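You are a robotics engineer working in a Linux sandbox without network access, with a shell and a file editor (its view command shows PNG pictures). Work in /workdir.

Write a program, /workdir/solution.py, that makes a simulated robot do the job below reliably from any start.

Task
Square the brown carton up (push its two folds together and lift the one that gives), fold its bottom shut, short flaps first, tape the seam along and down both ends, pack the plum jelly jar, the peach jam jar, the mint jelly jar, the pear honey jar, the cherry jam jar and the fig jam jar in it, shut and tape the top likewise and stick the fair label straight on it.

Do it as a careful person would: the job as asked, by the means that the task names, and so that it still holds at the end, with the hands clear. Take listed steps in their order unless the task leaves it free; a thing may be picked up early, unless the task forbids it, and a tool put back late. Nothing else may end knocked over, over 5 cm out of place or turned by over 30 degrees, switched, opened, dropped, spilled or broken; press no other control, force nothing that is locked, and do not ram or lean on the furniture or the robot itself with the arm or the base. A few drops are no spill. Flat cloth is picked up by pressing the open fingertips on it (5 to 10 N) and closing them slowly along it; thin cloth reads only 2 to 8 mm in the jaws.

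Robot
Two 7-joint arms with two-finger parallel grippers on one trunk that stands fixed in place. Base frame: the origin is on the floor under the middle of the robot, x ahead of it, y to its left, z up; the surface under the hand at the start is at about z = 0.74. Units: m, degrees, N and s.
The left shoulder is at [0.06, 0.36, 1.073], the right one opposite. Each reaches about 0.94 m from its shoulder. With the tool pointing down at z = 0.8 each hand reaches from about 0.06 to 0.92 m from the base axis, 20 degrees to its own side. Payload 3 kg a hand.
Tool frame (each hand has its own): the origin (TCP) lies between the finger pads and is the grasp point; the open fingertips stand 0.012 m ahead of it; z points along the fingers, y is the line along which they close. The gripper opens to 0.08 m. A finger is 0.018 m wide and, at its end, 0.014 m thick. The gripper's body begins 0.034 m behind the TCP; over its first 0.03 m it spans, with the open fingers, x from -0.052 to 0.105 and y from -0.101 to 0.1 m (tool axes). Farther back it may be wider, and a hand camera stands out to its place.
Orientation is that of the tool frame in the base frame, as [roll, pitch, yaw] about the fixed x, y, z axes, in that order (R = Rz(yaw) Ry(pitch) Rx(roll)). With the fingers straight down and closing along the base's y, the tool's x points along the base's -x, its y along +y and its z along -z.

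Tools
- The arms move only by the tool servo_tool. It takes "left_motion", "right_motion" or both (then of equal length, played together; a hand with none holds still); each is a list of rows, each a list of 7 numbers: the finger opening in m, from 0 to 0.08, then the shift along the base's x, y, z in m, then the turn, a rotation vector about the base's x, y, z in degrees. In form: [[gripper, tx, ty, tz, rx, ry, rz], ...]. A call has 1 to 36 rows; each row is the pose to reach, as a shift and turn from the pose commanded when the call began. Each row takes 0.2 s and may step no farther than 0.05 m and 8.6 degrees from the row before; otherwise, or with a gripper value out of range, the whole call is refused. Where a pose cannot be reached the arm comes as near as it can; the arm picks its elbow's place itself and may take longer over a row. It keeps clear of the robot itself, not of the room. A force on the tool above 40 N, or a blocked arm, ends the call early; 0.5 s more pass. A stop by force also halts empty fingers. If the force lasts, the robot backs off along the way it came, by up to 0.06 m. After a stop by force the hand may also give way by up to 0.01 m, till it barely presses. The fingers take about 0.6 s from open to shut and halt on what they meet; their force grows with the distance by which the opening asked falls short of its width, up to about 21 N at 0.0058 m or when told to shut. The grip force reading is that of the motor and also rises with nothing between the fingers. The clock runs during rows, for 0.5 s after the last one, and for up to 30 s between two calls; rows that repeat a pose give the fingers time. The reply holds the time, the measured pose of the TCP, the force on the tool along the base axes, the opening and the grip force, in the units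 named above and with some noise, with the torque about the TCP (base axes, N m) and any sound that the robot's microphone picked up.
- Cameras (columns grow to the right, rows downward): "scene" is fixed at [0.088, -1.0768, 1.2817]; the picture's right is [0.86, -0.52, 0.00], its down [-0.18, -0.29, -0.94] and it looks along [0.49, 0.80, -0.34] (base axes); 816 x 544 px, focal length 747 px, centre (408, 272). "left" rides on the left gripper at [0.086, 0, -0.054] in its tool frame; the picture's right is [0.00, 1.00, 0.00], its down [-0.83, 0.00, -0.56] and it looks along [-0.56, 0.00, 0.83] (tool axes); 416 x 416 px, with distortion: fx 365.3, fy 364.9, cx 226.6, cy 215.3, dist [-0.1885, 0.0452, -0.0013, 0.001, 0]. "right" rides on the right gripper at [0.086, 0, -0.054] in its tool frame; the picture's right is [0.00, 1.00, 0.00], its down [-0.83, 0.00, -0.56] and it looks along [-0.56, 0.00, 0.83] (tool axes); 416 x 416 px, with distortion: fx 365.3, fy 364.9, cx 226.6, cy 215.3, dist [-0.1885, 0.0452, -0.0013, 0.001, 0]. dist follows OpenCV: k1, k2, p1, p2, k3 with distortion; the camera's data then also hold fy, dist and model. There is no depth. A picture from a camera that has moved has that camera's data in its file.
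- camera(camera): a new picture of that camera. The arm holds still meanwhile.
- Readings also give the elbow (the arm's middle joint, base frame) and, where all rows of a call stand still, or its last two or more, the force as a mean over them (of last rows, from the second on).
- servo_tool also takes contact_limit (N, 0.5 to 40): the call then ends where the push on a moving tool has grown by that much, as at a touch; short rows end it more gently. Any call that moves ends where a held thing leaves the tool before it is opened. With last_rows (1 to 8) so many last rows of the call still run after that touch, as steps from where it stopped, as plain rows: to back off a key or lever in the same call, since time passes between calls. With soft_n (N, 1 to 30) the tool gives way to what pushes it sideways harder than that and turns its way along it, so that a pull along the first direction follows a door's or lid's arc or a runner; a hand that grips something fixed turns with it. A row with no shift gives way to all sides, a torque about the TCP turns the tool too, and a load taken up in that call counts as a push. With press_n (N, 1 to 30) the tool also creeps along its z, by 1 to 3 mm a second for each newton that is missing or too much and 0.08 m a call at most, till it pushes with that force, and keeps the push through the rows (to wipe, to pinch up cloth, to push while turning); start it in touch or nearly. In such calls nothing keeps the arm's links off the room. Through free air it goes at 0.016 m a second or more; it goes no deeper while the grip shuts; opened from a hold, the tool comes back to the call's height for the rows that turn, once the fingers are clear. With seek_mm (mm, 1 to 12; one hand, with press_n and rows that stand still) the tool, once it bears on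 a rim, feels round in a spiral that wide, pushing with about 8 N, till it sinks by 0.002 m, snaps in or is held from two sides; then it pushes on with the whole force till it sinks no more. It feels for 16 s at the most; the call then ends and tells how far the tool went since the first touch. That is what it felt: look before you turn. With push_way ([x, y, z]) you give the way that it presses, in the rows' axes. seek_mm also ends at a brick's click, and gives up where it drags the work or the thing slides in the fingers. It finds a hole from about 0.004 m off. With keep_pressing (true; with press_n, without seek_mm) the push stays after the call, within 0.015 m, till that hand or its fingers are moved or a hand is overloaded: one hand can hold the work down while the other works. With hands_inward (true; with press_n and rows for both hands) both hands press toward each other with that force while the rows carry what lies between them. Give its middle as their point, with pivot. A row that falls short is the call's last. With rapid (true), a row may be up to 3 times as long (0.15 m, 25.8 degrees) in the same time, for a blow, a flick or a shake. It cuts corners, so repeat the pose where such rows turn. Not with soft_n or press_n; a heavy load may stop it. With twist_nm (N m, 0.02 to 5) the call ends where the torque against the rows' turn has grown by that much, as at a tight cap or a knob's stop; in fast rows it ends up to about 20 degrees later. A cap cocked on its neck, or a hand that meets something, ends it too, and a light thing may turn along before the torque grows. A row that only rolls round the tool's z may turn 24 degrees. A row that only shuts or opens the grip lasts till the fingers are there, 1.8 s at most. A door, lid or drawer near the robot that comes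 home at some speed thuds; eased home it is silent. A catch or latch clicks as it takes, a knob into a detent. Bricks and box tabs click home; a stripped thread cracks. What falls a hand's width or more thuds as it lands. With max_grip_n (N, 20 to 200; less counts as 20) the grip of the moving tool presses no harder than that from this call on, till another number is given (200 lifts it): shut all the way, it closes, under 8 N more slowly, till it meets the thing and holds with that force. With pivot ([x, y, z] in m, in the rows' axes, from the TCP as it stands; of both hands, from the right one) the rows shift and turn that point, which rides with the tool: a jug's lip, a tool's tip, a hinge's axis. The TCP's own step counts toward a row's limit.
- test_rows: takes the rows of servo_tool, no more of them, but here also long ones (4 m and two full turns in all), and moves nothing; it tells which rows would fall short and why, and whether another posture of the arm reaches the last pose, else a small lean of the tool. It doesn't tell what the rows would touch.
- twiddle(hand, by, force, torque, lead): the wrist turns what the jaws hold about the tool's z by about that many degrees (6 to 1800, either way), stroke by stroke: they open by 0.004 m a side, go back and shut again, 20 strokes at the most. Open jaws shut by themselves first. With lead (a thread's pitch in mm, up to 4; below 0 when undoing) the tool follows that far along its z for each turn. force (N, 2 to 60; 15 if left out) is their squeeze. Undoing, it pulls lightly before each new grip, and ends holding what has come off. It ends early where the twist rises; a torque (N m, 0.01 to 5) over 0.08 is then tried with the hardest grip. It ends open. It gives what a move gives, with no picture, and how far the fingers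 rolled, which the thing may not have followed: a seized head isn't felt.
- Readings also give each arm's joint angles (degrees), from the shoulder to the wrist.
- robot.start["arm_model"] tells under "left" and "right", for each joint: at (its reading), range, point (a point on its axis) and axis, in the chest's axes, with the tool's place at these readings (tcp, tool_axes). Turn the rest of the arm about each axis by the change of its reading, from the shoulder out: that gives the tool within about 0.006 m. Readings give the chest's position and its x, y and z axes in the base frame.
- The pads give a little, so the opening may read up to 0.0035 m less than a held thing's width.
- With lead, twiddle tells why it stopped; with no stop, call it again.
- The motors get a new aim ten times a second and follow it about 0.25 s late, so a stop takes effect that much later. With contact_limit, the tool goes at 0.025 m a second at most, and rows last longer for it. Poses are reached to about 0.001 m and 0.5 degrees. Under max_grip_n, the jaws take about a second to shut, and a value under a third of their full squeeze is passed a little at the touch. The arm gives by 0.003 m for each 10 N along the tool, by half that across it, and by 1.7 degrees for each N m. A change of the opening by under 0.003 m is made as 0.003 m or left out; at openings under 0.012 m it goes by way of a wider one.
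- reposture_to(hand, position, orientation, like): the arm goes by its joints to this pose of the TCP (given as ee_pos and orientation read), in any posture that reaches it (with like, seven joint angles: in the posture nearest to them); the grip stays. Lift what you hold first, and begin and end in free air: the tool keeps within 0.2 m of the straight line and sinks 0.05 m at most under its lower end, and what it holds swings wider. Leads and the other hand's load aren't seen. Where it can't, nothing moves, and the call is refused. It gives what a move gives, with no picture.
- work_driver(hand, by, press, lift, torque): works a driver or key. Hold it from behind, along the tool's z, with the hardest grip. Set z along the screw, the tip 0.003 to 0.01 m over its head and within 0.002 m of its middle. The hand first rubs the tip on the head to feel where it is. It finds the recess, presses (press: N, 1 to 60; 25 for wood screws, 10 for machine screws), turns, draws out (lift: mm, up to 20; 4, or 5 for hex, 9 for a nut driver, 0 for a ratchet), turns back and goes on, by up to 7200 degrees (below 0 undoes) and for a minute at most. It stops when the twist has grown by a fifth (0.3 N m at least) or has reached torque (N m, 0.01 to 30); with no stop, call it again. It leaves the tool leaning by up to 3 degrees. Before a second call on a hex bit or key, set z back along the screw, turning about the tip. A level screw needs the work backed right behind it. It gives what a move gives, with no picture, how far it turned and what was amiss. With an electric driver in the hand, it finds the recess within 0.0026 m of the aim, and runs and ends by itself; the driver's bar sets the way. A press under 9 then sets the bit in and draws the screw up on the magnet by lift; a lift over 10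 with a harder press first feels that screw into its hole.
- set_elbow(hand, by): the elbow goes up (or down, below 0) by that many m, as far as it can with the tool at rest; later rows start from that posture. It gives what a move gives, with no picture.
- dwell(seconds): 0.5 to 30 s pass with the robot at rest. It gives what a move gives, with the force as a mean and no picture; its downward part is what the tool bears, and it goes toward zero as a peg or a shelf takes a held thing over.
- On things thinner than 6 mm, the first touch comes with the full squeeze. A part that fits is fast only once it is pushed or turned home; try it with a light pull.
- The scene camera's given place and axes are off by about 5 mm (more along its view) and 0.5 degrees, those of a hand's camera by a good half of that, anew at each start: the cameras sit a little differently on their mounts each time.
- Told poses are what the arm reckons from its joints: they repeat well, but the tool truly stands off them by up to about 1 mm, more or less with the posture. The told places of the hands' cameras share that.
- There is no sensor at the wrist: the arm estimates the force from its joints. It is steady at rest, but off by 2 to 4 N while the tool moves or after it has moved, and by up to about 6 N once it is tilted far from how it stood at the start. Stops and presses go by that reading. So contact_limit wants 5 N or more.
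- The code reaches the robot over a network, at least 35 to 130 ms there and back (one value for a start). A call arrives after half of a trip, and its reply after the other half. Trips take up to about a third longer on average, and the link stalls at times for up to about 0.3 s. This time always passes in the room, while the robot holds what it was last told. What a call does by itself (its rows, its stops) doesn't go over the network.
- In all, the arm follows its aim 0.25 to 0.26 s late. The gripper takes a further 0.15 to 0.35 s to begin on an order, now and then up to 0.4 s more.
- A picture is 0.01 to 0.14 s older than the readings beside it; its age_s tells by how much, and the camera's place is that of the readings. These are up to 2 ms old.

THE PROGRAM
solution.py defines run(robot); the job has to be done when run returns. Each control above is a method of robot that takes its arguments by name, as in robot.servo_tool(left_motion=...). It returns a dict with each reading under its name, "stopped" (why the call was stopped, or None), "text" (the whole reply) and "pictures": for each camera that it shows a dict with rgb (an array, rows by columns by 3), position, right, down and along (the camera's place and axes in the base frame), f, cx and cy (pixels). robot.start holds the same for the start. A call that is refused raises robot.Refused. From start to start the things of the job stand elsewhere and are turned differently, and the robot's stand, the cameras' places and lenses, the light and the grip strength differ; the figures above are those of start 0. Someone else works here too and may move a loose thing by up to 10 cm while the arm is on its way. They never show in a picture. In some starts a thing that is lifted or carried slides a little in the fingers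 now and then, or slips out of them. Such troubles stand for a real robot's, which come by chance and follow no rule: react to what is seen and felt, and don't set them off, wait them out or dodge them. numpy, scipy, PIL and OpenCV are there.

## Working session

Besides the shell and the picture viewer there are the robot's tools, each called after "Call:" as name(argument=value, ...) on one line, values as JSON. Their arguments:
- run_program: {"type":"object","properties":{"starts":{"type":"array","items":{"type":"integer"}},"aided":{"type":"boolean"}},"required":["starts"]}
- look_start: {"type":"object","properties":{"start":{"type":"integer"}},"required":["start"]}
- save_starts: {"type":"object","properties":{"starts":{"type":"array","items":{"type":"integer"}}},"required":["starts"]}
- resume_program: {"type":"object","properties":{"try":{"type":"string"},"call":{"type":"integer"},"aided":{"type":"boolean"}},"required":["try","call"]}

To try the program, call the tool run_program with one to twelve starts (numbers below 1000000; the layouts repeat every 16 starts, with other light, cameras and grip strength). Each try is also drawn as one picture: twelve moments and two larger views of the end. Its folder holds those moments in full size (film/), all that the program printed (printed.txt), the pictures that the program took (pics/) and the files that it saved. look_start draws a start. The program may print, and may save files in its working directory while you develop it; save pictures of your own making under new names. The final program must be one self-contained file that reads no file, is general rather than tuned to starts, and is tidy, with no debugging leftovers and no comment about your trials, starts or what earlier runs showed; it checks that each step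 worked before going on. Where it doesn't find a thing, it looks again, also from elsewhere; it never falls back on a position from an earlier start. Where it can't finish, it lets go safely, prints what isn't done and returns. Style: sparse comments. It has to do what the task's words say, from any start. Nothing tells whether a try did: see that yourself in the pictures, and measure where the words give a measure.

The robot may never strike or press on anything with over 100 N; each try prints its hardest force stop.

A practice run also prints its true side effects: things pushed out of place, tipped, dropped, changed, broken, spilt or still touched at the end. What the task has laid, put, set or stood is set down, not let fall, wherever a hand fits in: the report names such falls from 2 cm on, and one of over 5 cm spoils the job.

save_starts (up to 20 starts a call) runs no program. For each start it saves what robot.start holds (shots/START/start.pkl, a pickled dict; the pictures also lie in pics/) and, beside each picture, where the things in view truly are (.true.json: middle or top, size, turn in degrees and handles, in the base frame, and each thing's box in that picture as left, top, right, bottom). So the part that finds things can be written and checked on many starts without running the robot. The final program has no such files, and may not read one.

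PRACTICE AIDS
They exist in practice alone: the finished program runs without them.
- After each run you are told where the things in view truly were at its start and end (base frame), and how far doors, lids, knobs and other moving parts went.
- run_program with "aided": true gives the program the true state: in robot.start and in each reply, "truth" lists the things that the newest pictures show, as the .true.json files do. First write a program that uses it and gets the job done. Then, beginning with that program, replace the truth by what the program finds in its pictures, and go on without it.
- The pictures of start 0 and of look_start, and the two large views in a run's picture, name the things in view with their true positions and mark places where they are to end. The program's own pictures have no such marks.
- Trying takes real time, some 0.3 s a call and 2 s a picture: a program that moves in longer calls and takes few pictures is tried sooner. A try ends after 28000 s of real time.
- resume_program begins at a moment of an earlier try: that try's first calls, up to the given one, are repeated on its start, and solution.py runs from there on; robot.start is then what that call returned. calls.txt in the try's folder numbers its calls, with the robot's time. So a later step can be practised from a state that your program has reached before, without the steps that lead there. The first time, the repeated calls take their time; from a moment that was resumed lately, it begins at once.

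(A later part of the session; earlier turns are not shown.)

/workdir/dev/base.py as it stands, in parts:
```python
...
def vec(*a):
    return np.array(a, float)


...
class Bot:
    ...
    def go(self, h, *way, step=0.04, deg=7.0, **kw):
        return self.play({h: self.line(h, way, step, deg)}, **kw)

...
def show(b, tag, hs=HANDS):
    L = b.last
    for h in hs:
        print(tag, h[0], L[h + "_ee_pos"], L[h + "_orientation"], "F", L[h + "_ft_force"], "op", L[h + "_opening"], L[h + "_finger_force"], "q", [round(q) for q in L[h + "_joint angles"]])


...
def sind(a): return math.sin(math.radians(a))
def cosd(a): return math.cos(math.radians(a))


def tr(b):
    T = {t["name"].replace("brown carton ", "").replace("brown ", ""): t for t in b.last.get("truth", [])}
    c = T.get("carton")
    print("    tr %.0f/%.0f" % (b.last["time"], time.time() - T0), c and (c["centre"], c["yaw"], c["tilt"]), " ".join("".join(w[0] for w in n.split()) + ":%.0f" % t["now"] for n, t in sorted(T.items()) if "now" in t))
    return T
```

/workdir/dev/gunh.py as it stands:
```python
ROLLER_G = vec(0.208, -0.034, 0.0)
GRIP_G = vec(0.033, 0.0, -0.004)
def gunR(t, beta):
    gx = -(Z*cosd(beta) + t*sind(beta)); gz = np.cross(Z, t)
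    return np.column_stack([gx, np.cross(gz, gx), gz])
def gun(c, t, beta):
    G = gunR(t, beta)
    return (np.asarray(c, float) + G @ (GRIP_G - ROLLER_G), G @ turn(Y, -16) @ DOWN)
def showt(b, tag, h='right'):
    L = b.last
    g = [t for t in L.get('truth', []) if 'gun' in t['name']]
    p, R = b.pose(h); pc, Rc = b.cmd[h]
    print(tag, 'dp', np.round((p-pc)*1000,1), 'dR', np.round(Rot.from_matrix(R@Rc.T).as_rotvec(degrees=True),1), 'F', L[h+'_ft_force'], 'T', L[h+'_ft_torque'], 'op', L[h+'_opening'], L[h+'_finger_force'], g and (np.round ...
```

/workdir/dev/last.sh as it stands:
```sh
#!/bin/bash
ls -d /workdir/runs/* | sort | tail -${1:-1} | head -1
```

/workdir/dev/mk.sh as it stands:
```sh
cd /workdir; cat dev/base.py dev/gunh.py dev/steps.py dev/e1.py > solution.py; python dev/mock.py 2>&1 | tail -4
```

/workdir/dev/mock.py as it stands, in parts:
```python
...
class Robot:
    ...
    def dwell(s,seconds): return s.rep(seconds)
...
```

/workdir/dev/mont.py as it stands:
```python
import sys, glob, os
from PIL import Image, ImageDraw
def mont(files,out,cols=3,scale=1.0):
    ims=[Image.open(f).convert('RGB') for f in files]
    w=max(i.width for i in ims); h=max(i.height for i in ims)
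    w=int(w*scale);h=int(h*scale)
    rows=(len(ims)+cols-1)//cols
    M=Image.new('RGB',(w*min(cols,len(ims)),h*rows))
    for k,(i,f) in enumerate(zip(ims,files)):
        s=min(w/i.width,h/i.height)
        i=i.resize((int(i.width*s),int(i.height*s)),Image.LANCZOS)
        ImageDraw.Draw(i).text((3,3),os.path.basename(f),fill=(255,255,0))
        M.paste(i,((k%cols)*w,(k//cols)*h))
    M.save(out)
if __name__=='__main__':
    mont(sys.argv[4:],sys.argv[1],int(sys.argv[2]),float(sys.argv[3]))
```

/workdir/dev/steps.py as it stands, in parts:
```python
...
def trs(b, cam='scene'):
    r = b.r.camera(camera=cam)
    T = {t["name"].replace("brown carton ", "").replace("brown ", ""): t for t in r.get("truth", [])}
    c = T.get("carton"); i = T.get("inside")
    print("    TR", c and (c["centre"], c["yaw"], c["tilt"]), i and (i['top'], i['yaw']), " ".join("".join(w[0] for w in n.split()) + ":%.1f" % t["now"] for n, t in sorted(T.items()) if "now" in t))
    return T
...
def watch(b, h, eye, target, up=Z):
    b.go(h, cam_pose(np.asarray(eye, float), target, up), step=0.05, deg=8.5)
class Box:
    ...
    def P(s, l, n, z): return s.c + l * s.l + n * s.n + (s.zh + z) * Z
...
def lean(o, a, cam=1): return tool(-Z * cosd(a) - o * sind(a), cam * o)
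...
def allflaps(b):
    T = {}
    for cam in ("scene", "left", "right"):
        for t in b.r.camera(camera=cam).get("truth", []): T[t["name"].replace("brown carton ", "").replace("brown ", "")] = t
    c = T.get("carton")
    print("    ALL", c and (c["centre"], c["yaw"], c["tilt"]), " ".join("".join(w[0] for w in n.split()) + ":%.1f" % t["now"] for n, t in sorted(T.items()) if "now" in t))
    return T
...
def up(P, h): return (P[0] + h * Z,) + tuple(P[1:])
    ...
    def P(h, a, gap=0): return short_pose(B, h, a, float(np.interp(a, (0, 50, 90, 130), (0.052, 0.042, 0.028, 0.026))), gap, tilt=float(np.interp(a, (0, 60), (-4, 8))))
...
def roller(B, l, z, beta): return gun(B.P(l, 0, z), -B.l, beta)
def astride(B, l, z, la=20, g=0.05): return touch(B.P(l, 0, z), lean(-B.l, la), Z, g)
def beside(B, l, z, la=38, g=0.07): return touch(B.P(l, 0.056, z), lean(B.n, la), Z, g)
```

```bash
cd /workdir; d=$(sh dev/last.sh); cut -c1-170 $d/log.txt; tail -1 $d/calls.txt
```

```text
rep r [0.834, -0.1239, 1.1198] [179.8, -74.1, 73.7] F [0.9, -3.7, -4.1] op 0.0221 20.7 q [4, 38, 4, 75, 81, 61, 72]
rep dp [ 0.1  0.4 -0.2] dR [ 0.1 -0.1 -0.3] F [0.9, -3.7, -4.1] T [0.3, -0.03, 0.24] op 0.0221 20.7 (array([-0.0357,  0.0169,  0.0055]), -97.0, 90)
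    TR ([0.641, -0.15, 0.859], -16.0, 90) None bbf:53.0 btf:0.5 bw:90.8 fbf:53.1 lbf:93.3 lw:89.2 rbf:92.4 rw:89.2
hold l [0.5963, -0.0594, 0.9238] [-180.0, 20.2, 163.7] F [-0.5, 1.6, 11.0] op 0.0487 0.1 q [25, 27, 14, 110, -30, 27, 45]
    ALL ([0.641, -0.15, 0.859], -16.0, 90) bbf:86.8 bw:90.7 fbf:86.8 lbf:93.3 lw:89.3 rbf:92.3
wall0.005 dp [-0.1 -0.1  0.1] dR [-0.3  0.3 -0.1] F [0.4, -3.1, -4.8] T [0.27, -0.05, 0.0] op 0.0221 21.1 (array([-0.0359,  0.0172,  0.0057]), 172.0, 89)
    tr 276/35 ([0.641, -0.15, 0.859], -16.0, 90) bbf:88 bw:91 fbf:88 lbf:93 lw:89 rbf:92
wall0.002 dp [ 0.8  0.2 -0.1] dR [-0.3  0.3 -0.1] F [1.4, -2.3, -4.3] T [0.27, 0.05, 0.13] op 0.0221 21.4 (array([-0.0358,  0.0173,  0.0055]), 172.0, 89)
    tr 277/37 ([0.641, -0.15, 0.859], -16.0, 90) bbf:88 bw:91 fbf:88 lbf:93 lw:89 rbf:92
wall0.000 dp [0.9 0.3 0. ] dR [-0.3  0.3 -0.1] F [2.0, -3.2, -4.0] T [0.28, -0.17, 0.15] op 0.0221 20.7 (array([-0.0361,  0.0173,  0.0049]), 172.0, 89)
    tr 278/39 ([0.641, -0.15, 0.859], -16.0, 90) bbf:88 bw:91 fbf:88 lbf:93 lw:89 rbf:92
wall-0.002 dp [ 0.7 -0.6 -0.5] dR [-0.4  0.  -0.2] F [2.4, -2.5, -4.4] T [0.09, -0.27, 0.12] op 0.0221 20.8 (array([-0.0356,  0.017 ,  0.0051]), 172.0, 89)
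    tr 279/41 ([0.641, -0.15, 0.859], -16.0, 90) bbf:88 bw:91 fbf:88 lbf:93 lw:89 rbf:92
wall-0.004 dp [ 1.3 -0.4  0.4] dR [-0.6 -0.4 -0.2] F [5.4, -3.6, -4.2] T [0.07, -0.43, 0.29] op 0.0221 21.0 (array([-0.0365,  0.017 ,  0.0057]), 174.0, 89)
    tr 280/43 ([0.641, -0.15, 0.859], -16.0, 90) bbf:88 bw:91 fbf:88 lbf:93 lw:89 rbf:92
dw l [0.5963, -0.0592, 0.9231] [-180.0, 20.1, 163.7] F [-0.2, 1.5, 9.9] op 0.0489 0.1 q [25, 27, 14, 110, -30, 27, 44]
dw r [0.8238, -0.1212, 1.0318] [-164.6, -73.0, 58.9] F [5.4, -3.7, -4.0] op 0.0221 21.3 q [3, 42, 6, 79, 83, 61, 68]
    TR ([0.641, -0.15, 0.859], -16.0, 90) ([0.661, -0.078, 0.899], -16.0) bbf:87.6 bw:90.8 fbf:87.6 lbf:93.3 lw:89.2 rbf:92.3
up-0.030 dp [ 1.1 -0.4  0.3] dR [-0.6 -0.4 -0.1] F [3.5, -3.3, -4.4] T [0.18, -0.46, 0.07] op 0.0221 21.1 (array([-0.0364,  0.0172,  0.0057]), 174.0, 89)
    tr 283/50 ([0.641, -0.15, 0.859], -16.0, 90) bbf:88 bw:91 fbf:88 lbf:93 lw:89 rbf:92
up-0.015 dp [ 1.1 -0.2 -0.3] dR [-0.5 -0.4 -0.2] F [3.5, -2.7, -5.6] T [0.22, -0.52, 0.08] op 0.0221 21.2 (array([-0.0358,  0.0173,  0.0053]), 174.0, 89)
    tr 284/52 ([0.641, -0.15, 0.859], -16.0, 90) bbf:88 bw:91 fbf:88 lbf:93 lw:89 rbf:92
up0.000 dp [ 1.1  0.1 -0.3] dR [-0.5 -0.4 -0.2] F [3.1, -2.3, -4.5] T [-0.04, -0.45, 0.05] op 0.0221 20.8 (array([-0.0359,  0.0174,  0.005 ]), 174.0, 89)
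    tr 285/55 ([0.641, -0.15, 0.859], -16.0, 90) bbf:88 bw:91 fbf:88 lbf:93 lw:89 rbf:92
   TEXT heard: rip
corner30 dp [ 0.4 -0.2  0.9] dR [-0.4  0.2 -0.3] F [3.6, -3.2, -1.3] T [0.18, -0.21, 0.06] op 0.0221 21.0 (array([-0.0361,  0.0182,  0.005 ]), -172.0, 89)
    tr 287/58 ([0.641, -0.15, 0.859], -16.0, 90) bbf:88 bw:91 fbf:88 lbf:93 lw:89 rbf:92
corner60 dp [ 0.9  0.4 -0.1] dR [-0.3  0.1 -0.1] F [2.9, -3.3, -3.4] T [0.15, -0.14, 0.3] op 0.0221 20.6 (array([-0.036 ,  0.018 ,  0.0053]), -37.0, 89)
    tr 288/60 ([0.641, -0.15, 0.859], -16.0, 90) bbf:88 bw:91 fbf:88 lbf:93 lw:89 rbf:92
corner90 dp [ 1.8 -0.6  0. ] dR [-0.5 -0.6 -0.2] F [4.1, -2.9, -2.4] T [0.12, -0.47, 0.06] op 0.0221 20.9 (array([-0.0361,  0.0176,  0.0049]), -24.0, 89)
    tr 289/63 ([0.641, -0.15, 0.859], -16.0, 90) bbf:88 bw:91 fbf:88 lbf:93 lw:89 rbf:92
top0.090 dp [ 1.8 -0.7  1. ] dR [-0.5 -1.1 -0.2] F [6.3, -4.5, -2.4] T [0.22, -0.74, 0.22] op 0.0237 21.1 (array([-0.0354,  0.0204,  0.0054]), -20.0, 89)
    tr 290/66 ([0.64, -0.15, 0.859], -16.0, 90) bbf:88 bw:91 fbf:88 lbf:93 lw:89 rbf:92
top0.070 dp [ 1.9 -0.4  0.9] dR [-0.6 -1.2 -0.2] F [6.1, -3.6, -3.0] T [0.09, -0.82, 0.21] op 0.026 20.7 (array([-0.0338,  0.0247,  0.0053]), -19.0, 88)
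    tr 292/71 ([0.64, -0.15, 0.859], -16.0, 90) bbf:88 bw:90 fbf:88 lbf:93 lw:90 rbf:92
    ALL ([0.64, -0.15, 0.859], -16.0, 90) bbf:87.6 bw:90.5 fbf:87.6 lbf:93.3 lw:89.5 rbf:92.3
177 293.6 s dwell
```

```bash
cd /workdir; d=runs/029_start0; ls $d/pics/*.png $d/film | tr '\n' ' '; python dev/mont.py v/a.png 3 1.0 $(ls $d/pics/*_left.png) $(ls $d/pics/*_right.png | tail -1)
```

```text
runs/029_start0/pics/197_scene.png runs/029_start0/pics/200_scene.png runs/029_start0/pics/201_left.png runs/029_start0/pics/202_right.png runs/029_start0/pics/210_scene.png runs/029_start0/pics/219_scene.png runs/029_start0/pics/220_left.png runs/029_start0/pics/221_right.png  runs/029_start0/film: 00_260s.png 01_260s.png 02_267s.png 03_267s.png 04_272s.png 05_272s.png 06_281s.png 07_281s.png 08_292s.png 09_292s.png 10_294s.png 11_294s.png 
```

View /workdir/v/a.png

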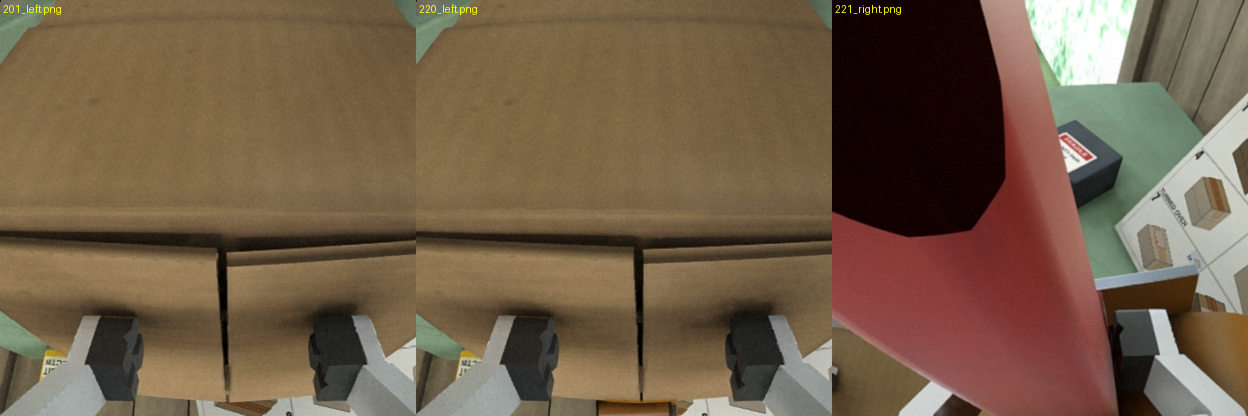

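View /workdir/runs/029_start0/film.png

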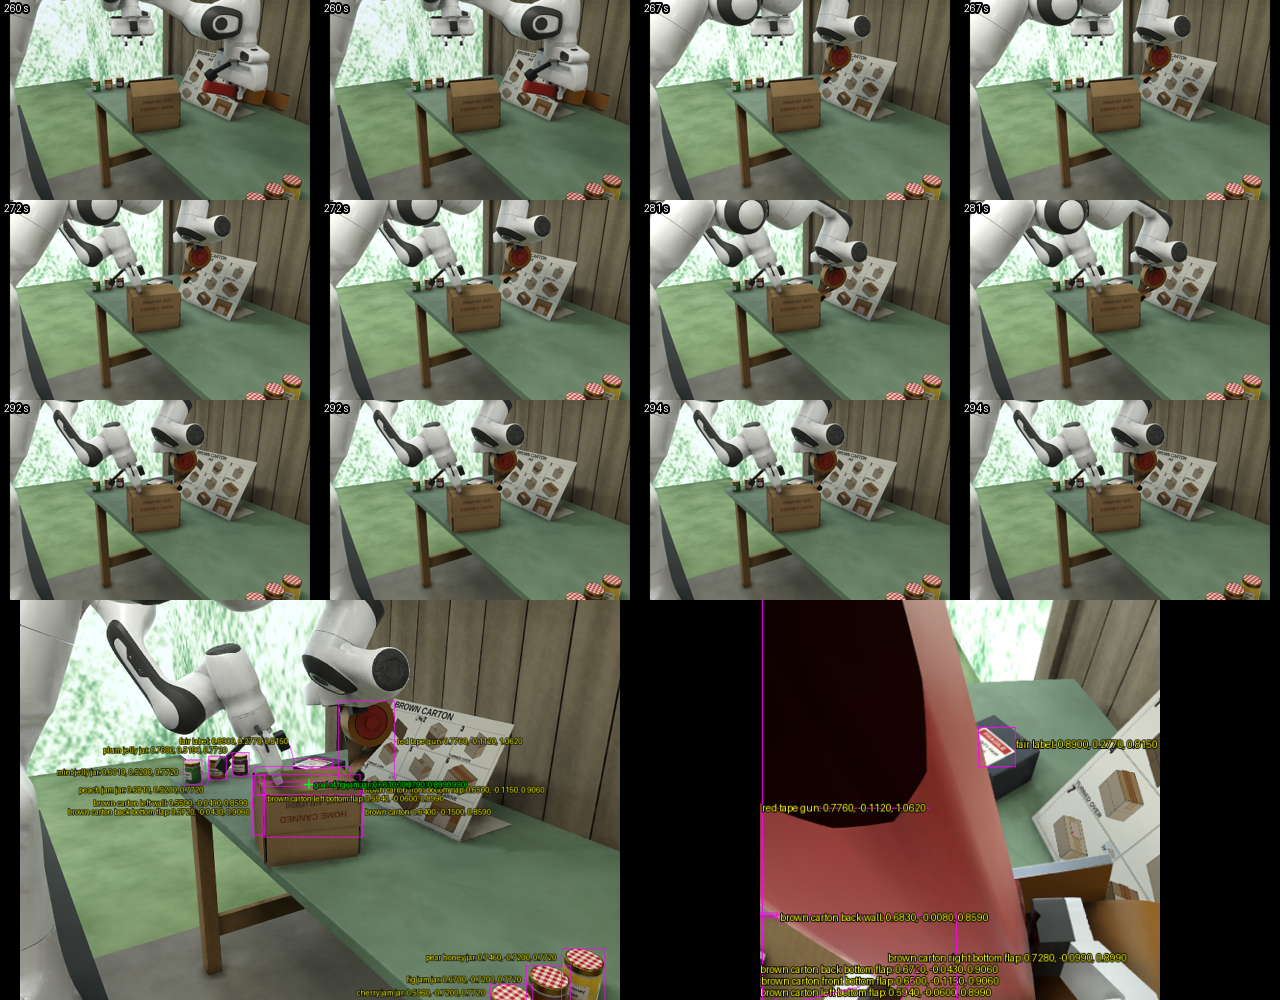

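```bash
cd /workdir; sed -n '157,172p' runs/029_start0/calls.txt | tr '\n' ';'; cat > dev/e1.py <<'EOF'
def run(robot):
    b = Bot(robot); b.grip['right']=0; b.grip['left']=0.05
    B = Box((0.662,-0.0785), -16.2, 0.905); TOP=0.0018; END=0.1088; r=0.012
    b.go('left',astride(B,-0.065,TOP-0.005),step=0.008)
    b.go('right',roller(B,END+r-0.003,-0.045,-5))
    for z in (-0.035,-0.025,-0.015,-0.005,0.005):
        b.go('right',roller(B,END+r-0.003,z,-5),step=0.005); showt(b,'up%.3f'%z)
    for a in (30,60,90):
        b.go('right',roller(B,END+r*cosd(a)-0.002,TOP+0.002+r*sind(a),-5),step=0.005); showt(b,'corner%d'%a)
    for l,d in ((0.10,0.001),(0.09,0.003),(0.08,0.004),(0.07,0.004),(0.06,0.004),(0.05,0.004)):
        b.go('right',roller(B,l,TOP+r-d,-8),step=0.005); showt(b,'top%.3f'%l)
    allflaps(b)
    b.last=robot.dwell(seconds=0.5)
    b.go('left',up(astride(B,-0.065,0),0.04)); tr(b)
    b.go('left',(vec(0.65,0.15,1.02),lean(B.n,20),0.08))
    watch(b,'left',B.P(0.15,0.2,0.08),B.P(0.09,0,-0.01),-Z); show(b,'w',['left']); trs(b,'left')
    b.last=robot.dwell(seconds=0.5)
EOF
sh dev/mk.sh
```

```text
157 272.8 s camera;158 274.8 s servo_tool;159 276.3 s servo_tool;160 277.1 s servo_tool;161 278.0 s servo_tool;162 278.8 s servo_tool;163 279.6 s servo_tool;164 281.2 s dwell;165 281.3 s camera;166 282.8 s servo_tool;167 284.0 s servo_tool;168 285.4 s servo_tool;169 286.7 s servo_tool;170 287.9 s servo_tool;171 289.1 s servo_tool;172 290.5 s servo_tool;mock ok: calls 22 time 37
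```

```bash
cd /workdir; sed -i 's/TOP-0.005),step/TOP-0.0),step/' dev/e1.py; sh dev/mk.sh
```

```text
mock ok: calls 22 time 37
```

Call:
resume_program(try="029_start0", call=159, aided=true)

```text
start 0: the program ran to its end; ended at 303 s after 25 calls; force stops 0; side effects: fair gun is still touched; picture: runs/030_start0/film.png
truly, at the start (base frame, m): brown carton middle [0.719, 0.002, 0.742], turned -93.0 degrees; plum jelly jar middle [0.672, 0.185, 0.772], turned -42.0 degrees; brown carton inside top [0.679, 0.004, 0.816], turned -93.0 degrees; peach jam jar middle [0.768, 0.168, 0.772], turned -33.0 degrees; mint jelly jar middle [0.875, 0.124, 0.772], turned -79.0 degrees; pear honey jar middle [0.666, -0.368, 0.772], turned -82.0 degrees; cherry jam jar middle [0.765, -0.307, 0.772], turned -82.0 degrees; fig jam jar middle [0.758, -0.384, 0.772], turned -98.0 degrees; fair label middle [0.89, 0.277, 0.815], turned -66.0 degrees; brown carton right bottom flap middle [0.632, -0.171, 0.744], turned to -0.0 degrees (shut 90.0, open 0.0); brown carton back bottom flap middle [0.63, -0.139, 0.751], turned to 0.0 degrees (shut 90.0, open 0.0); brown carton left bottom flap middle [0.642, 0.039, 0.748], turned to 0.0 degrees (shut 90.0, open 0.0); brown carton right wall middle [0.711, -0.175, 0.744], turned to 2.0 degrees (shut 90.0, open 0.0); brown carton left wall middle [0.72, 0.035, 0.748], turned to 2.0 degrees (shut 90.0, open 0.0); brown carton back wall middle [0.712, -0.142, 0.751], turned to 178.0 degrees (shut 90.0, open 0.0); label feeder middle [0.92, 0.29, 0.777], turned -66.0 degrees
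truly, at the end (base frame, m): brown carton middle [0.641, -0.15, 0.859], turned -16.0 degrees; plum jelly jar middle [0.76, 0.519, 0.772], turned -42.0 degrees; brown carton inside top [0.661, -0.078, 0.899], turned -16.0 degrees; peach jam jar middle [0.681, 0.52, 0.772], turned -33.0 degrees; mint jelly jar middle [0.601, 0.52, 0.772], turned -79.0 degrees; pear honey jar middle [0.746, -0.72, 0.772], turned -82.0 degrees; cherry jam jar middle [0.596, -0.72, 0.772], turned -83.0 degrees; fig jam jar middle [0.67, -0.72, 0.772], turned -158.0 degrees; fair label middle [0.89, 0.277, 0.815], turned -66.0 degrees; red tape gun middle [0.775, -0.112, 1.048], turned 164.0 degrees; brown carton back bottom flap middle [0.673, -0.043, 0.904], turned to 90.5 degrees (shut 90.0, open 0.0); brown carton right bottom flap middle [0.729, -0.097, 0.899], turned to 92.4 degrees (shut 90.0, open 0.0); brown carton back wall middle [0.683, -0.007, 0.859], turned to 90.8 degrees (shut 90.0, open 0.0); brown carton right wall middle [0.765, -0.108, 0.859], turned to 89.2 degrees (shut 90.0, open 0.0); brown carton front bottom flap middle [0.651, -0.114, 0.904], turned to 90.5 degrees (shut 90.0, open 0.0); brown carton left bottom flap middle [0.595, -0.06, 0.899], turned to 93.3 degrees (shut 90.0, open 0.0)
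truly, parts that move: brown carton right bottom flap turns from 90 (shut) to 0 (open) degrees: -0 at the start, -0 to 92.4 on the way, 92.4 at the end; brown carton back bottom flap turns from 90 (shut) to 0 (open) degrees: 0 at the start, 0 to 90.5 on the way, 90.5 at the end; brown carton left bottom flap turns from 90 (shut) to 0 (open) degrees: 0 at the start, 0 to 93.3 on the way, 93.3 at the end; brown carton right wall turns from 90 (shut) to 0 (open) degrees: 2 at the start, 2 to 89.3 on the way, 89.2 at the end; brown carton left wall turns from 90 (shut) to 0 (open) degrees: 2 at the start, 2 to 89.3 on the way, 89.2 at the end; brown carton back wall turns from 90 (shut) to 0 (open) degrees: 178 at the start, 90.7 to 178 on the way, 90.8 at the end; brown carton front bottom flap turns from 90 (shut) to 0 (open) degrees: 53.1 at the start, 53.1 to 90.5 on the way, 90.5 at the end; brown carton back top flap turns from 90 (shut) to 0 (open) degrees: 0.5 at the start, 0.5 to 0.5 on the way, 0.5 at the end
```

```bash
cd /workdir; d=$(sh dev/last.sh); cut -c1-170 $d/log.txt; tail -1 $d/calls.txt; python dev/mont.py v/a.png 3 1.0 $(ls $d/pics/*_left.png) $(ls $d/pics/*_scene.png | tail -1)
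```

```text
up-0.035 dp [-0.2  0.   0.1] dR [-0.2 -0.6 -0.1] F [2.0, -2.8, -4.9] T [0.07, -0.37, -0.01] op 0.0221 21.4 (array([-0.0362,  0.0175,  0.0054]), 169.0, 90)
up-0.025 dp [0.3 0.1 0.2] dR [-0.1 -0.6 -0.1] F [2.4, -3.7, -5.2] T [0.21, -0.41, 0.04] op 0.0221 21.1 (array([-0.0364,  0.0171,  0.0051]), 168.0, 90)
up-0.015 dp [-0.  -0.2 -0.5] dR [-0.1 -0.5 -0.1] F [2.8, -2.3, -5.5] T [0.21, -0.48, -0.05] op 0.0221 20.9 (array([-0.0365,  0.0174,  0.0055]), 167.0, 90)
up-0.005 dp [-0.  -0.4  0.6] dR [-0.1 -0.6 -0.1] F [2.5, -2.8, -5.0] T [0.27, -0.4, -0.12] op 0.0221 20.8 (array([-0.0359,  0.0176,  0.0045]), 167.0, 90)
up0.005 dp [-0.3  0.  -0.1] dR [ 0.1 -0.1  0. ] F [1.4, -3.0, -4.4] T [0.33, -0.23, 0.15] op 0.0221 21.0 (array([-0.0359,  0.018 ,  0.0052]), 167.0, 90)
corner30 dp [0.3 0.4 0.3] dR [ 0.1  0.1 -0. ] F [0.4, -2.7, -4.9] T [0.21, 0.02, 0.1] op 0.0221 21.1 (array([-0.036 ,  0.017 ,  0.0054]), 167.0, 90)
corner60 dp [-0.3 -0.2  0.4] dR [-0.  -0.3 -0.2] F [1.2, -3.1, -4.4] T [0.26, 0.0, 0.11] op 0.0221 21.1 (array([-0.0357,  0.0177,  0.0049]), 167.0, 90)
corner90 dp [-0.   0.3  0.1] dR [-0.  -0.3 -0.2] F [2.4, -3.4, -3.3] T [0.23, 0.07, 0.18] op 0.0221 21.3 (array([-0.0361,  0.0173,  0.0048]), 167.0, 90)
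   TEXT heard: rip
top0.100 dp [-0.3 -0.8  2.7] dR [ 0.3  0.1 -0.1] F [1.8, -2.9, 2.8] T [0.04, 0.09, 0.2] op 0.0221 21.6 (array([-0.0358,  0.0174,  0.0056]), 164.0, 90)
top0.090 dp [-0.1 -0.   4.5] dR [ 0.4  0.1 -0.1] F [3.5, -2.7, 6.1] T [0.26, 0.31, 0.06] op 0.0221 21.0 (array([-0.0358,  0.017 ,  0.0049]), 164.0, 90)
   TEXT heard: rip
top0.080 dp [-0.6 -0.2  4.9] dR [ 0.5  0.2 -0.1] F [3.7, -3.7, 7.0] T [0.37, 0.44, 0.16] op 0.0221 21.1 (array([-0.0361,  0.0171,  0.0054]), 164.0, 90)
   TEXT heard: rip
top0.070 dp [ 0.  -0.6  4.8] dR [ 0.5  0.2 -0.1] F [2.1, -3.5, 6.3] T [0.48, 0.39, 0.21] op 0.0221 20.8 (array([-0.0361,  0.0171,  0.005 ]), 164.0, 90)
top0.060 dp [-0.1 -0.7  4.8] dR [ 0.5  0.3 -0.2] F [2.8, -3.6, 6.7] T [0.42, 0.32, 0.19] op 0.0221 20.9 (array([-0.0361,  0.0168,  0.0052]), 164.0, 90)
   TEXT heard: rip
top0.050 dp [-0.1 -0.3  4.4] dR [ 0.5  0.3 -0. ] F [2.9, -3.4, 6.6] T [0.43, 0.24, 0.31] op 0.0221 20.4 (array([-0.0368,  0.0166,  0.005 ]), 164.0, 90)
    ALL ([0.641, -0.15, 0.859], -16.0, 90) bbf:90.5 bw:90.8 fbf:90.5 lbf:93.3 ltf:0.9 lw:89.2 rbf:92.4
    tr 296/78 ([0.641, -0.15, 0.859], -16.0, 90) bbf:90 bw:91 fbf:90 lbf:93 lw:89 rbf:92
   TEXT left hand out of reach, approached as far as the arm can: row 4 (row 4: the arm is stretched; short by 0.006 m and 1.0 degrees)
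w l [0.7698, 0.0234, 0.9888] [-179.7, 29.5, 61.0] F [0.1, 2.3, 0.3] op 0.0798 0.0 q [7, 71, 43, 27, -11, 91, -94]
    TR ([0.641, -0.15, 0.859], -16.0, 90) ([0.661, -0.078, 0.899], -16.0) bbf:90.5 bw:90.8 fbf:90.5 lbf:93.3 rbf:92.4 rw:89.2
184 302.6 s dwell
```

View /workdir/v/a.png

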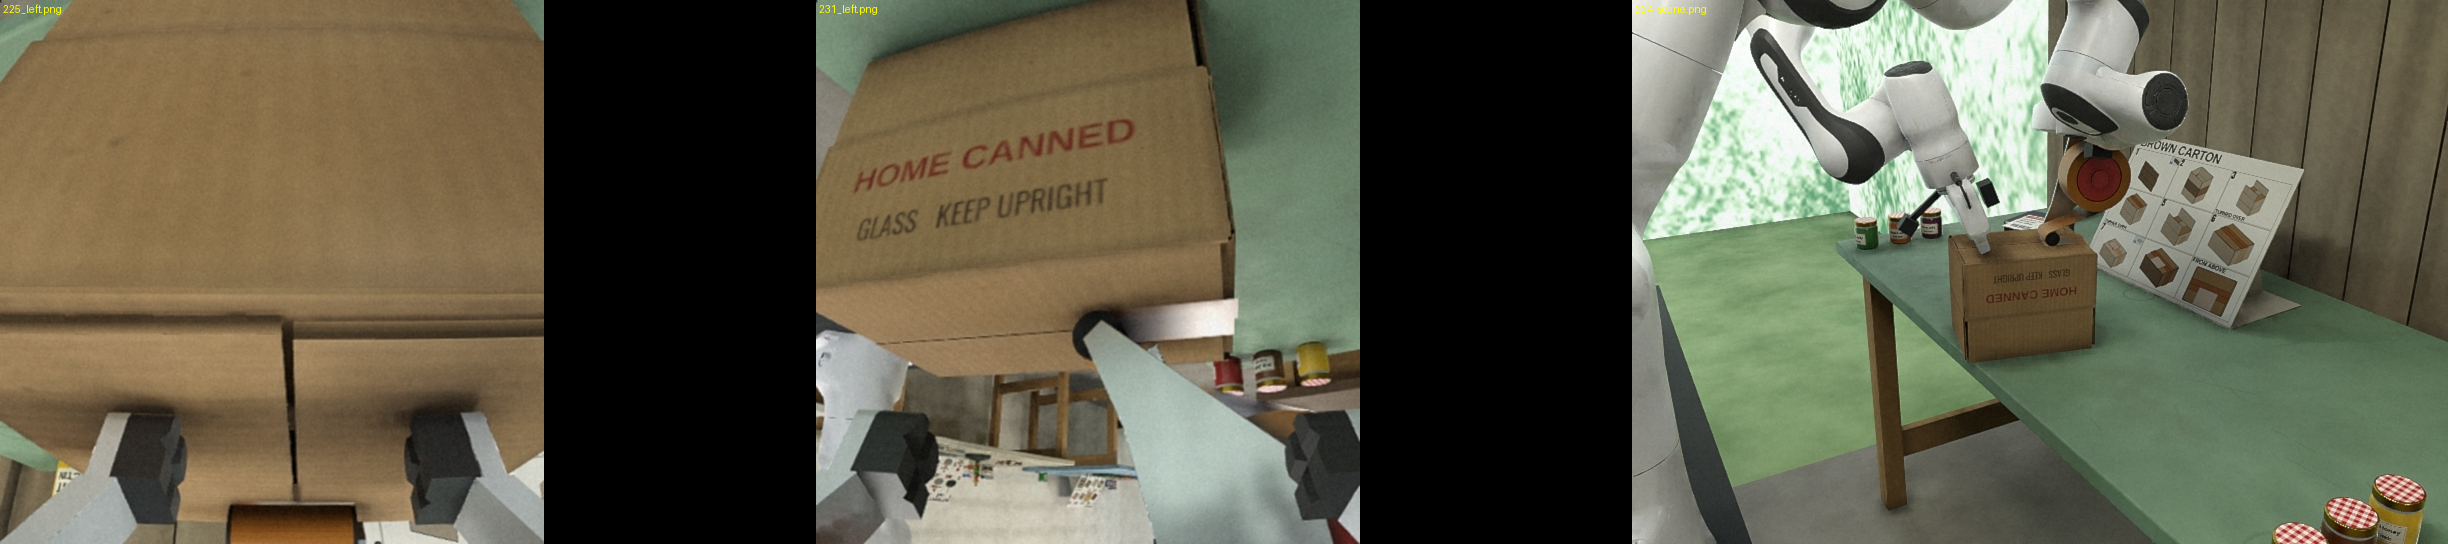

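```bash
cd /workdir
python - <<'EOF'
from PIL import Image
a=Image.open('/workdir/runs/030_start0/pics/231_left.png').crop((170,170,380,330)).resize((840,640),Image.BICUBIC)
b=Image.open('/workdir/runs/030_start0/pics/224_scene.png').crop((390,150,520,310)).resize((520,640),Image.BICUBIC)
M=Image.new('RGB',(1360,640));M.paste(a,(0,0));M.paste(b,(840,0));M.save('/workdir/v/a.png')
EOF
```

```text
(no output)
```

View /workdir/v/a.png

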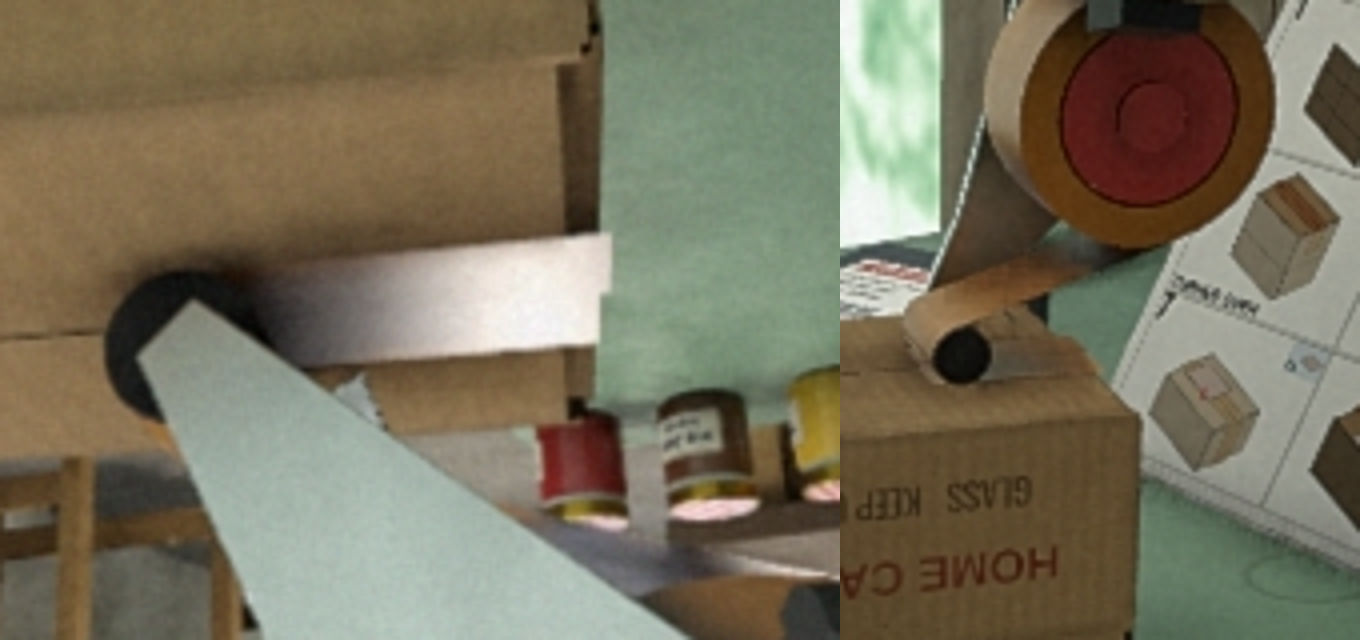

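```bash
cd /workdir; cat > dev/e1.py <<'EOF'
def run(robot):
    b = Bot(robot); b.grip['right']=0
    B = Box((0.662,-0.0785), -16.2, 0.905); TOP=0.0018; END=0.1088; r=0.012
    b.cmd['right']=roller(B,0.05,TOP+r-0.004,-8)
    b.go('left',up(beside(B,0.0,TOP),0.03),beside(B,0.0,TOP+0.004)); b.go('left',beside(B,0.0,TOP-0.006),step=0.004); show(b,'hold',['left'])
    for l,be in ((0.0,-5),(-0.05,0),(-0.09,10),(-0.105,15)):
        b.go('right',roller(B,l,TOP+r-0.003,be),step=0.012,deg=3); showt(b,'top%.3f'%l)
    trs(b)
    for a,be in ((20,22),(45,35),(70,46),(90,54)):
        b.go('right',roller(B,-END-(r-0.003)*sind(a),TOP-0.002+(r-0.002)*cosd(a),be),step=0.005,deg=4); showt(b,'corner%d'%a)
    trs(b)
    for z in (-0.015,-0.03,-0.045):
        b.go('right',roller(B,-END-r+0.005,z,56),step=0.005); showt(b,'down%.3f'%z)
    show(b,'end'); allflaps(b)
    b.last=robot.dwell(seconds=0.5)
    for be in (48,42,36,30):
        b.go('right',roller(B,-END-r+0.003,-0.045,be),deg=3); showt(b,'tilt%d'%be); trs(b)
    b.last=robot.dwell(seconds=0.5)
EOF
sh dev/mk.sh
```

```text
mock ok: calls 19 time 29
```

Call:
resume_program(try="030_start0", call=184, aided=true)

```text
start 0: the program ran to its end; ended at 333 s after 28 calls; force stops 0; side effects: fair carton back bottom is still touched; fair gun is still touched; picture: runs/031_start0/film.png
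truly, at the start (base frame, m): brown carton middle [0.719, 0.002, 0.742], turned -93.0 degrees; plum jelly jar middle [0.672, 0.185, 0.772], turned -42.0 degrees; brown carton inside top [0.679, 0.004, 0.816], turned -93.0 degrees; peach jam jar middle [0.768, 0.168, 0.772], turned -33.0 degrees; mint jelly jar middle [0.875, 0.124, 0.772], turned -79.0 degrees; pear honey jar middle [0.666, -0.368, 0.772], turned -82.0 degrees; cherry jam jar middle [0.765, -0.307, 0.772], turned -82.0 degrees; fig jam jar middle [0.758, -0.384, 0.772], turned -98.0 degrees; fair label middle [0.89, 0.277, 0.815], turned -66.0 degrees; brown carton right bottom flap middle [0.632, -0.171, 0.744], turned to -0.0 degrees (shut 90.0, open 0.0); brown carton back bottom flap middle [0.63, -0.139, 0.751], turned to 0.0 degrees (shut 90.0, open 0.0); brown carton left bottom flap middle [0.642, 0.039, 0.748], turned to 0.0 degrees (shut 90.0, open 0.0); brown carton right wall middle [0.711, -0.175, 0.744], turned to 2.0 degrees (shut 90.0, open 0.0); brown carton left wall middle [0.72, 0.035, 0.748], turned to 2.0 degrees (shut 90.0, open 0.0); brown carton back wall middle [0.712, -0.142, 0.751], turned to 178.0 degrees (shut 90.0, open 0.0); label feeder middle [0.92, 0.29, 0.777], turned -66.0 degrees
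truly, at the end (base frame, m): brown carton middle [0.642, -0.15, 0.859], turned -16.0 degrees; brown carton inside top [0.662, -0.079, 0.899], turned -16.0 degrees; peach jam jar middle [0.681, 0.52, 0.772], turned -33.0 degrees; mint jelly jar middle [0.601, 0.52, 0.772], turned -79.0 degrees; pear honey jar middle [0.746, -0.72, 0.772], turned -82.0 degrees; cherry jam jar middle [0.596, -0.72, 0.772], turned -83.0 degrees; fig jam jar middle [0.67, -0.72, 0.772], turned -158.0 degrees; fair label middle [0.89, 0.277, 0.815], turned -66.0 degrees; brown carton back bottom flap middle [0.674, -0.043, 0.904], turned to 90.4 degrees (shut 90.0, open 0.0); brown carton back wall middle [0.684, -0.008, 0.859], turned to 90.8 degrees (shut 90.0, open 0.0); red tape gun middle [0.522, -0.039, 1.005], turned -17.0 degrees; brown carton left bottom flap middle [0.595, -0.06, 0.899], turned to 93.3 degrees (shut 90.0, open 0.0); brown carton front bottom flap middle [0.652, -0.115, 0.904], turned to 90.5 degrees (shut 90.0, open 0.0); brown carton left wall middle [0.56, -0.05, 0.859], turned to 89.2 degrees (shut 90.0, open 0.0); brown carton right wall middle [0.766, -0.108, 0.859], turned to 89.2 degrees (shut 90.0, open 0.0); brown carton back top flap middle [0.684, -0.008, 0.776], turned to 0.4 degrees (shut 90.0, open 0.0)
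truly, parts that move: brown carton right bottom flap turns from 90 (shut) to 0 (open) degrees: -0 at the start, -0 to 92.4 on the way, 92.4 at the end; brown carton back bottom flap turns from 90 (shut) to 0 (open) degrees: 0 at the start, 0 to 90.5 on the way, 90.4 at the end; brown carton left bottom flap turns from 90 (shut) to 0 (open) degrees: 0 at the start, 0 to 93.3 on the way, 93.3 at the end; brown carton right wall turns from 90 (shut) to 0 (open) degrees: 2 at the start, 2 to 89.2 on the way, 89.2 at the end; brown carton left wall turns from 90 (shut) to 0 (open) degrees: 2 at the start, 2 to 89.2 on the way, 89.2 at the end; brown carton back wall turns from 90 (shut) to 0 (open) degrees: 178 at the start, 90.8 to 178 on the way, 90.8 at the end; brown carton front bottom flap turns from 90 (shut) to 0 (open) degrees: 87.7 at the start, 87.7 to 90.5 on the way, 90.5 at the end; brown carton back top flap turns from 90 (shut) to 0 (open) degrees: 0.3 at the start, 0.3 to 0.4 on the way, 0.4 at the end
```

```bash
cd /workdir; d=$(sh dev/last.sh); cut -c1-140 $d/log.txt; tail -1 $d/calls.txt; python - $d <<'EOF'
import sys,glob
from PIL import Image
fs=sorted(glob.glob(sys.argv[1]+'/pics/*_scene.png'))
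M=Image.new('RGB',(4*380,2*380))
for k,f in enumerate(fs[:8]): M.paste(Image.open(f).crop((190,170,380,360)).resize((380,380),Image.BICUBIC),(k%4*380,k//4*380))
M.save('/workdir/v/a.png')
EOF
```

```text
hold l [0.6791, -0.0169, 0.9214] [180.0, 37.9, 73.7] F [-3.7, 3.5, 11.8] op 0.0695 0.1 q [-12, 51, 48, 89, 4, 47, -88]
   TEXT heard: rip
top0.000 dp [-0.5 -0.4  3. ] dR [ 0.3  0.2 -0.3] F [2.0, -4.3, 4.4] T [0.4, 0.21, 0.1] op 0.0223 20.7 (array([-0.0358,  0.0164,  0.0052]), 1
   TEXT heard: rip
top-0.050 dp [ 0.1 -0.2  3.6] dR [ 0.5  0.1 -0.1] F [2.7, -2.3, 8.3] T [0.2, 0.4, 0.17] op 0.0223 20.9 (array([-0.0361,  0.0161,  0.0056]), 
   TEXT heard: rip
top-0.090 dp [-0.1 -0.7  4.1] dR [ 0.2 -0.7 -0.2] F [3.2, -4.8, 8.3] T [0.08, -0.23, 0.28] op 0.0221 21.3 (array([-0.0358,  0.0173,  0.0054]
   TEXT heard: rip
top-0.105 dp [-0.  -0.3  3.7] dR [ 0.2 -0.8  0.1] F [3.8, -2.5, 7.5] T [0.04, -0.33, 0.39] op 0.0221 20.9 (array([-0.0352,  0.0171,  0.0049]
    TR ([0.641, -0.15, 0.859], -16.0, 90) ([0.661, -0.079, 0.899], -16.0) bbf:90.5 bw:90.8 fbf:90.5 lbf:93.3 lw:89.2 rbf:92.4
corner20 dp [-0.8  0.4 -0.1] dR [ 0.3  0.2 -0.1] F [-0.7, -1.8, -2.3] T [0.31, 0.41, 0.11] op 0.0221 21.4 (array([-0.0358,  0.0171,  0.0056]
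corner45 dp [-1. -0. -0.] dR [0.2 0.3 0.2] F [0.3, -2.1, -2.1] T [0.28, 0.21, 0.2] op 0.0221 20.5 (array([-0.0361,  0.0175,  0.0049]), -17.0
   TEXT heard: rip
corner70 dp [-0.2  0.1  0.5] dR [0.1 0.2 0.2] F [1.6, -3.2, -3.0] T [0.22, 0.13, 0.32] op 0.0225 21.0 (array([-0.0363,  0.0164,  0.0057]), -
corner90 dp [-0.6  0.5  0.1] dR [ 0.1 -0.1  0.4] F [1.3, -3.7, -2.9] T [0.06, 0.04, 0.34] op 0.0225 21.3 (array([-0.0367,  0.0163,  0.0052])
    TR ([0.641, -0.15, 0.859], -16.0, 90) ([0.661, -0.079, 0.899], -16.0) bbf:90.4 bw:90.8 fbf:90.5 lbf:93.3 lw:89.2 rbf:92.4
down-0.015 dp [-1.2 -0.1 -0.4] dR [0.4 0.3 0. ] F [-1.6, -1.4, -2.1] T [0.11, 0.44, 0.25] op 0.0225 21.3 (array([-0.0366,  0.0159,  0.0053])
down-0.030 dp [-1.1 -0.2  0.4] dR [0.3 0.2 0. ] F [-0.9, -2.3, -2.5] T [0.04, 0.33, 0.19] op 0.0227 21.4 (array([-0.0364,  0.016 ,  0.0053])
down-0.045 dp [-0.7 -0.1  0.8] dR [ 0.4  0.3 -0. ] F [-2.8, -1.4, -1.8] T [0.17, 0.48, 0.18] op 0.0227 20.8 (array([-0.0364,  0.0155,  0.005
end l [0.6795, -0.0171, 0.9214] [179.9, 37.9, 73.7] F [-2.6, 2.7, 11.5] op 0.0695 0.0 q [-12, 51, 48, 89, 4, 47, -88]
end r [0.4302, -0.0073, 0.9868] [100.3, -33.0, 144.8] F [-2.8, -1.4, -1.8] op 0.0227 20.8 q [11, -4, 27, 154, 152, 55, -41]
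    ALL ([0.641, -0.15, 0.859], -16.0, 90) bbf:90.4 btf:0.3 bw:90.8 fbf:90.5 lbf:93.3 lw:89.2 rbf:92.4 rw:89.2
tilt48 dp [ 0.  -0.6  0.2] dR [ 0.1 -0.5  0.1] F [-0.8, -1.9, -4.4] T [0.24, 0.16, -0.19] op 0.0227 21.2 (array([-0.0367,  0.0158,  0.0051])
    TR ([0.641, -0.15, 0.859], -16.0, 90) ([0.662, -0.079, 0.899], -16.0) bbf:90.4 btf:0.3 bw:90.8 fbf:90.5 lbf:93.3 lw:89.2 rw:89.2
   TEXT heard: snap
tilt42 dp [-0.8 -0.2  0.3] dR [ 0.2 -0.4  0.2] F [-1.1, -1.8, -4.0] T [0.13, 0.12, -0.03] op 0.0225 20.7 (array([-0.0365,  0.0163,  0.0055])
    TR ([0.641, -0.15, 0.859], -16.0, 90) ([0.662, -0.079, 0.899], -16.0) bbf:90.4 btf:0.3 bw:90.8 fbf:90.5 lbf:93.3 lw:89.2 rw:89.2
tilt36 dp [-1.   0.5 -0.4] dR [ 0.   0.3 -0. ] F [-3.3, -2.5, -4.5] T [0.19, 0.4, -0.1] op 0.0225 21.1 (array([-0.0364,  0.016 ,  0.0049]), 
    TR ([0.641, -0.15, 0.859], -16.0, 90) ([0.662, -0.079, 0.899], -16.0) bbf:90.4 btf:0.4 bw:90.8 fbf:90.5 lbf:93.3 lw:89.2 rw:89.2
tilt30 dp [-1.8 -0.1  0.7] dR [ 0.2  0.2 -0.1] F [-4.5, -1.0, -4.3] T [0.44, 0.41, 0.13] op 0.0229 21.2 (array([-0.0369,  0.0158,  0.0059]),
    TR ([0.642, -0.15, 0.859], -16.0, 90) ([0.662, -0.079, 0.899], -16.0) bbf:90.4 btf:0.4 bw:90.8 fbf:90.5 lbf:93.3 lw:89.2 rw:89.2
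212 332.8 s dwell
```

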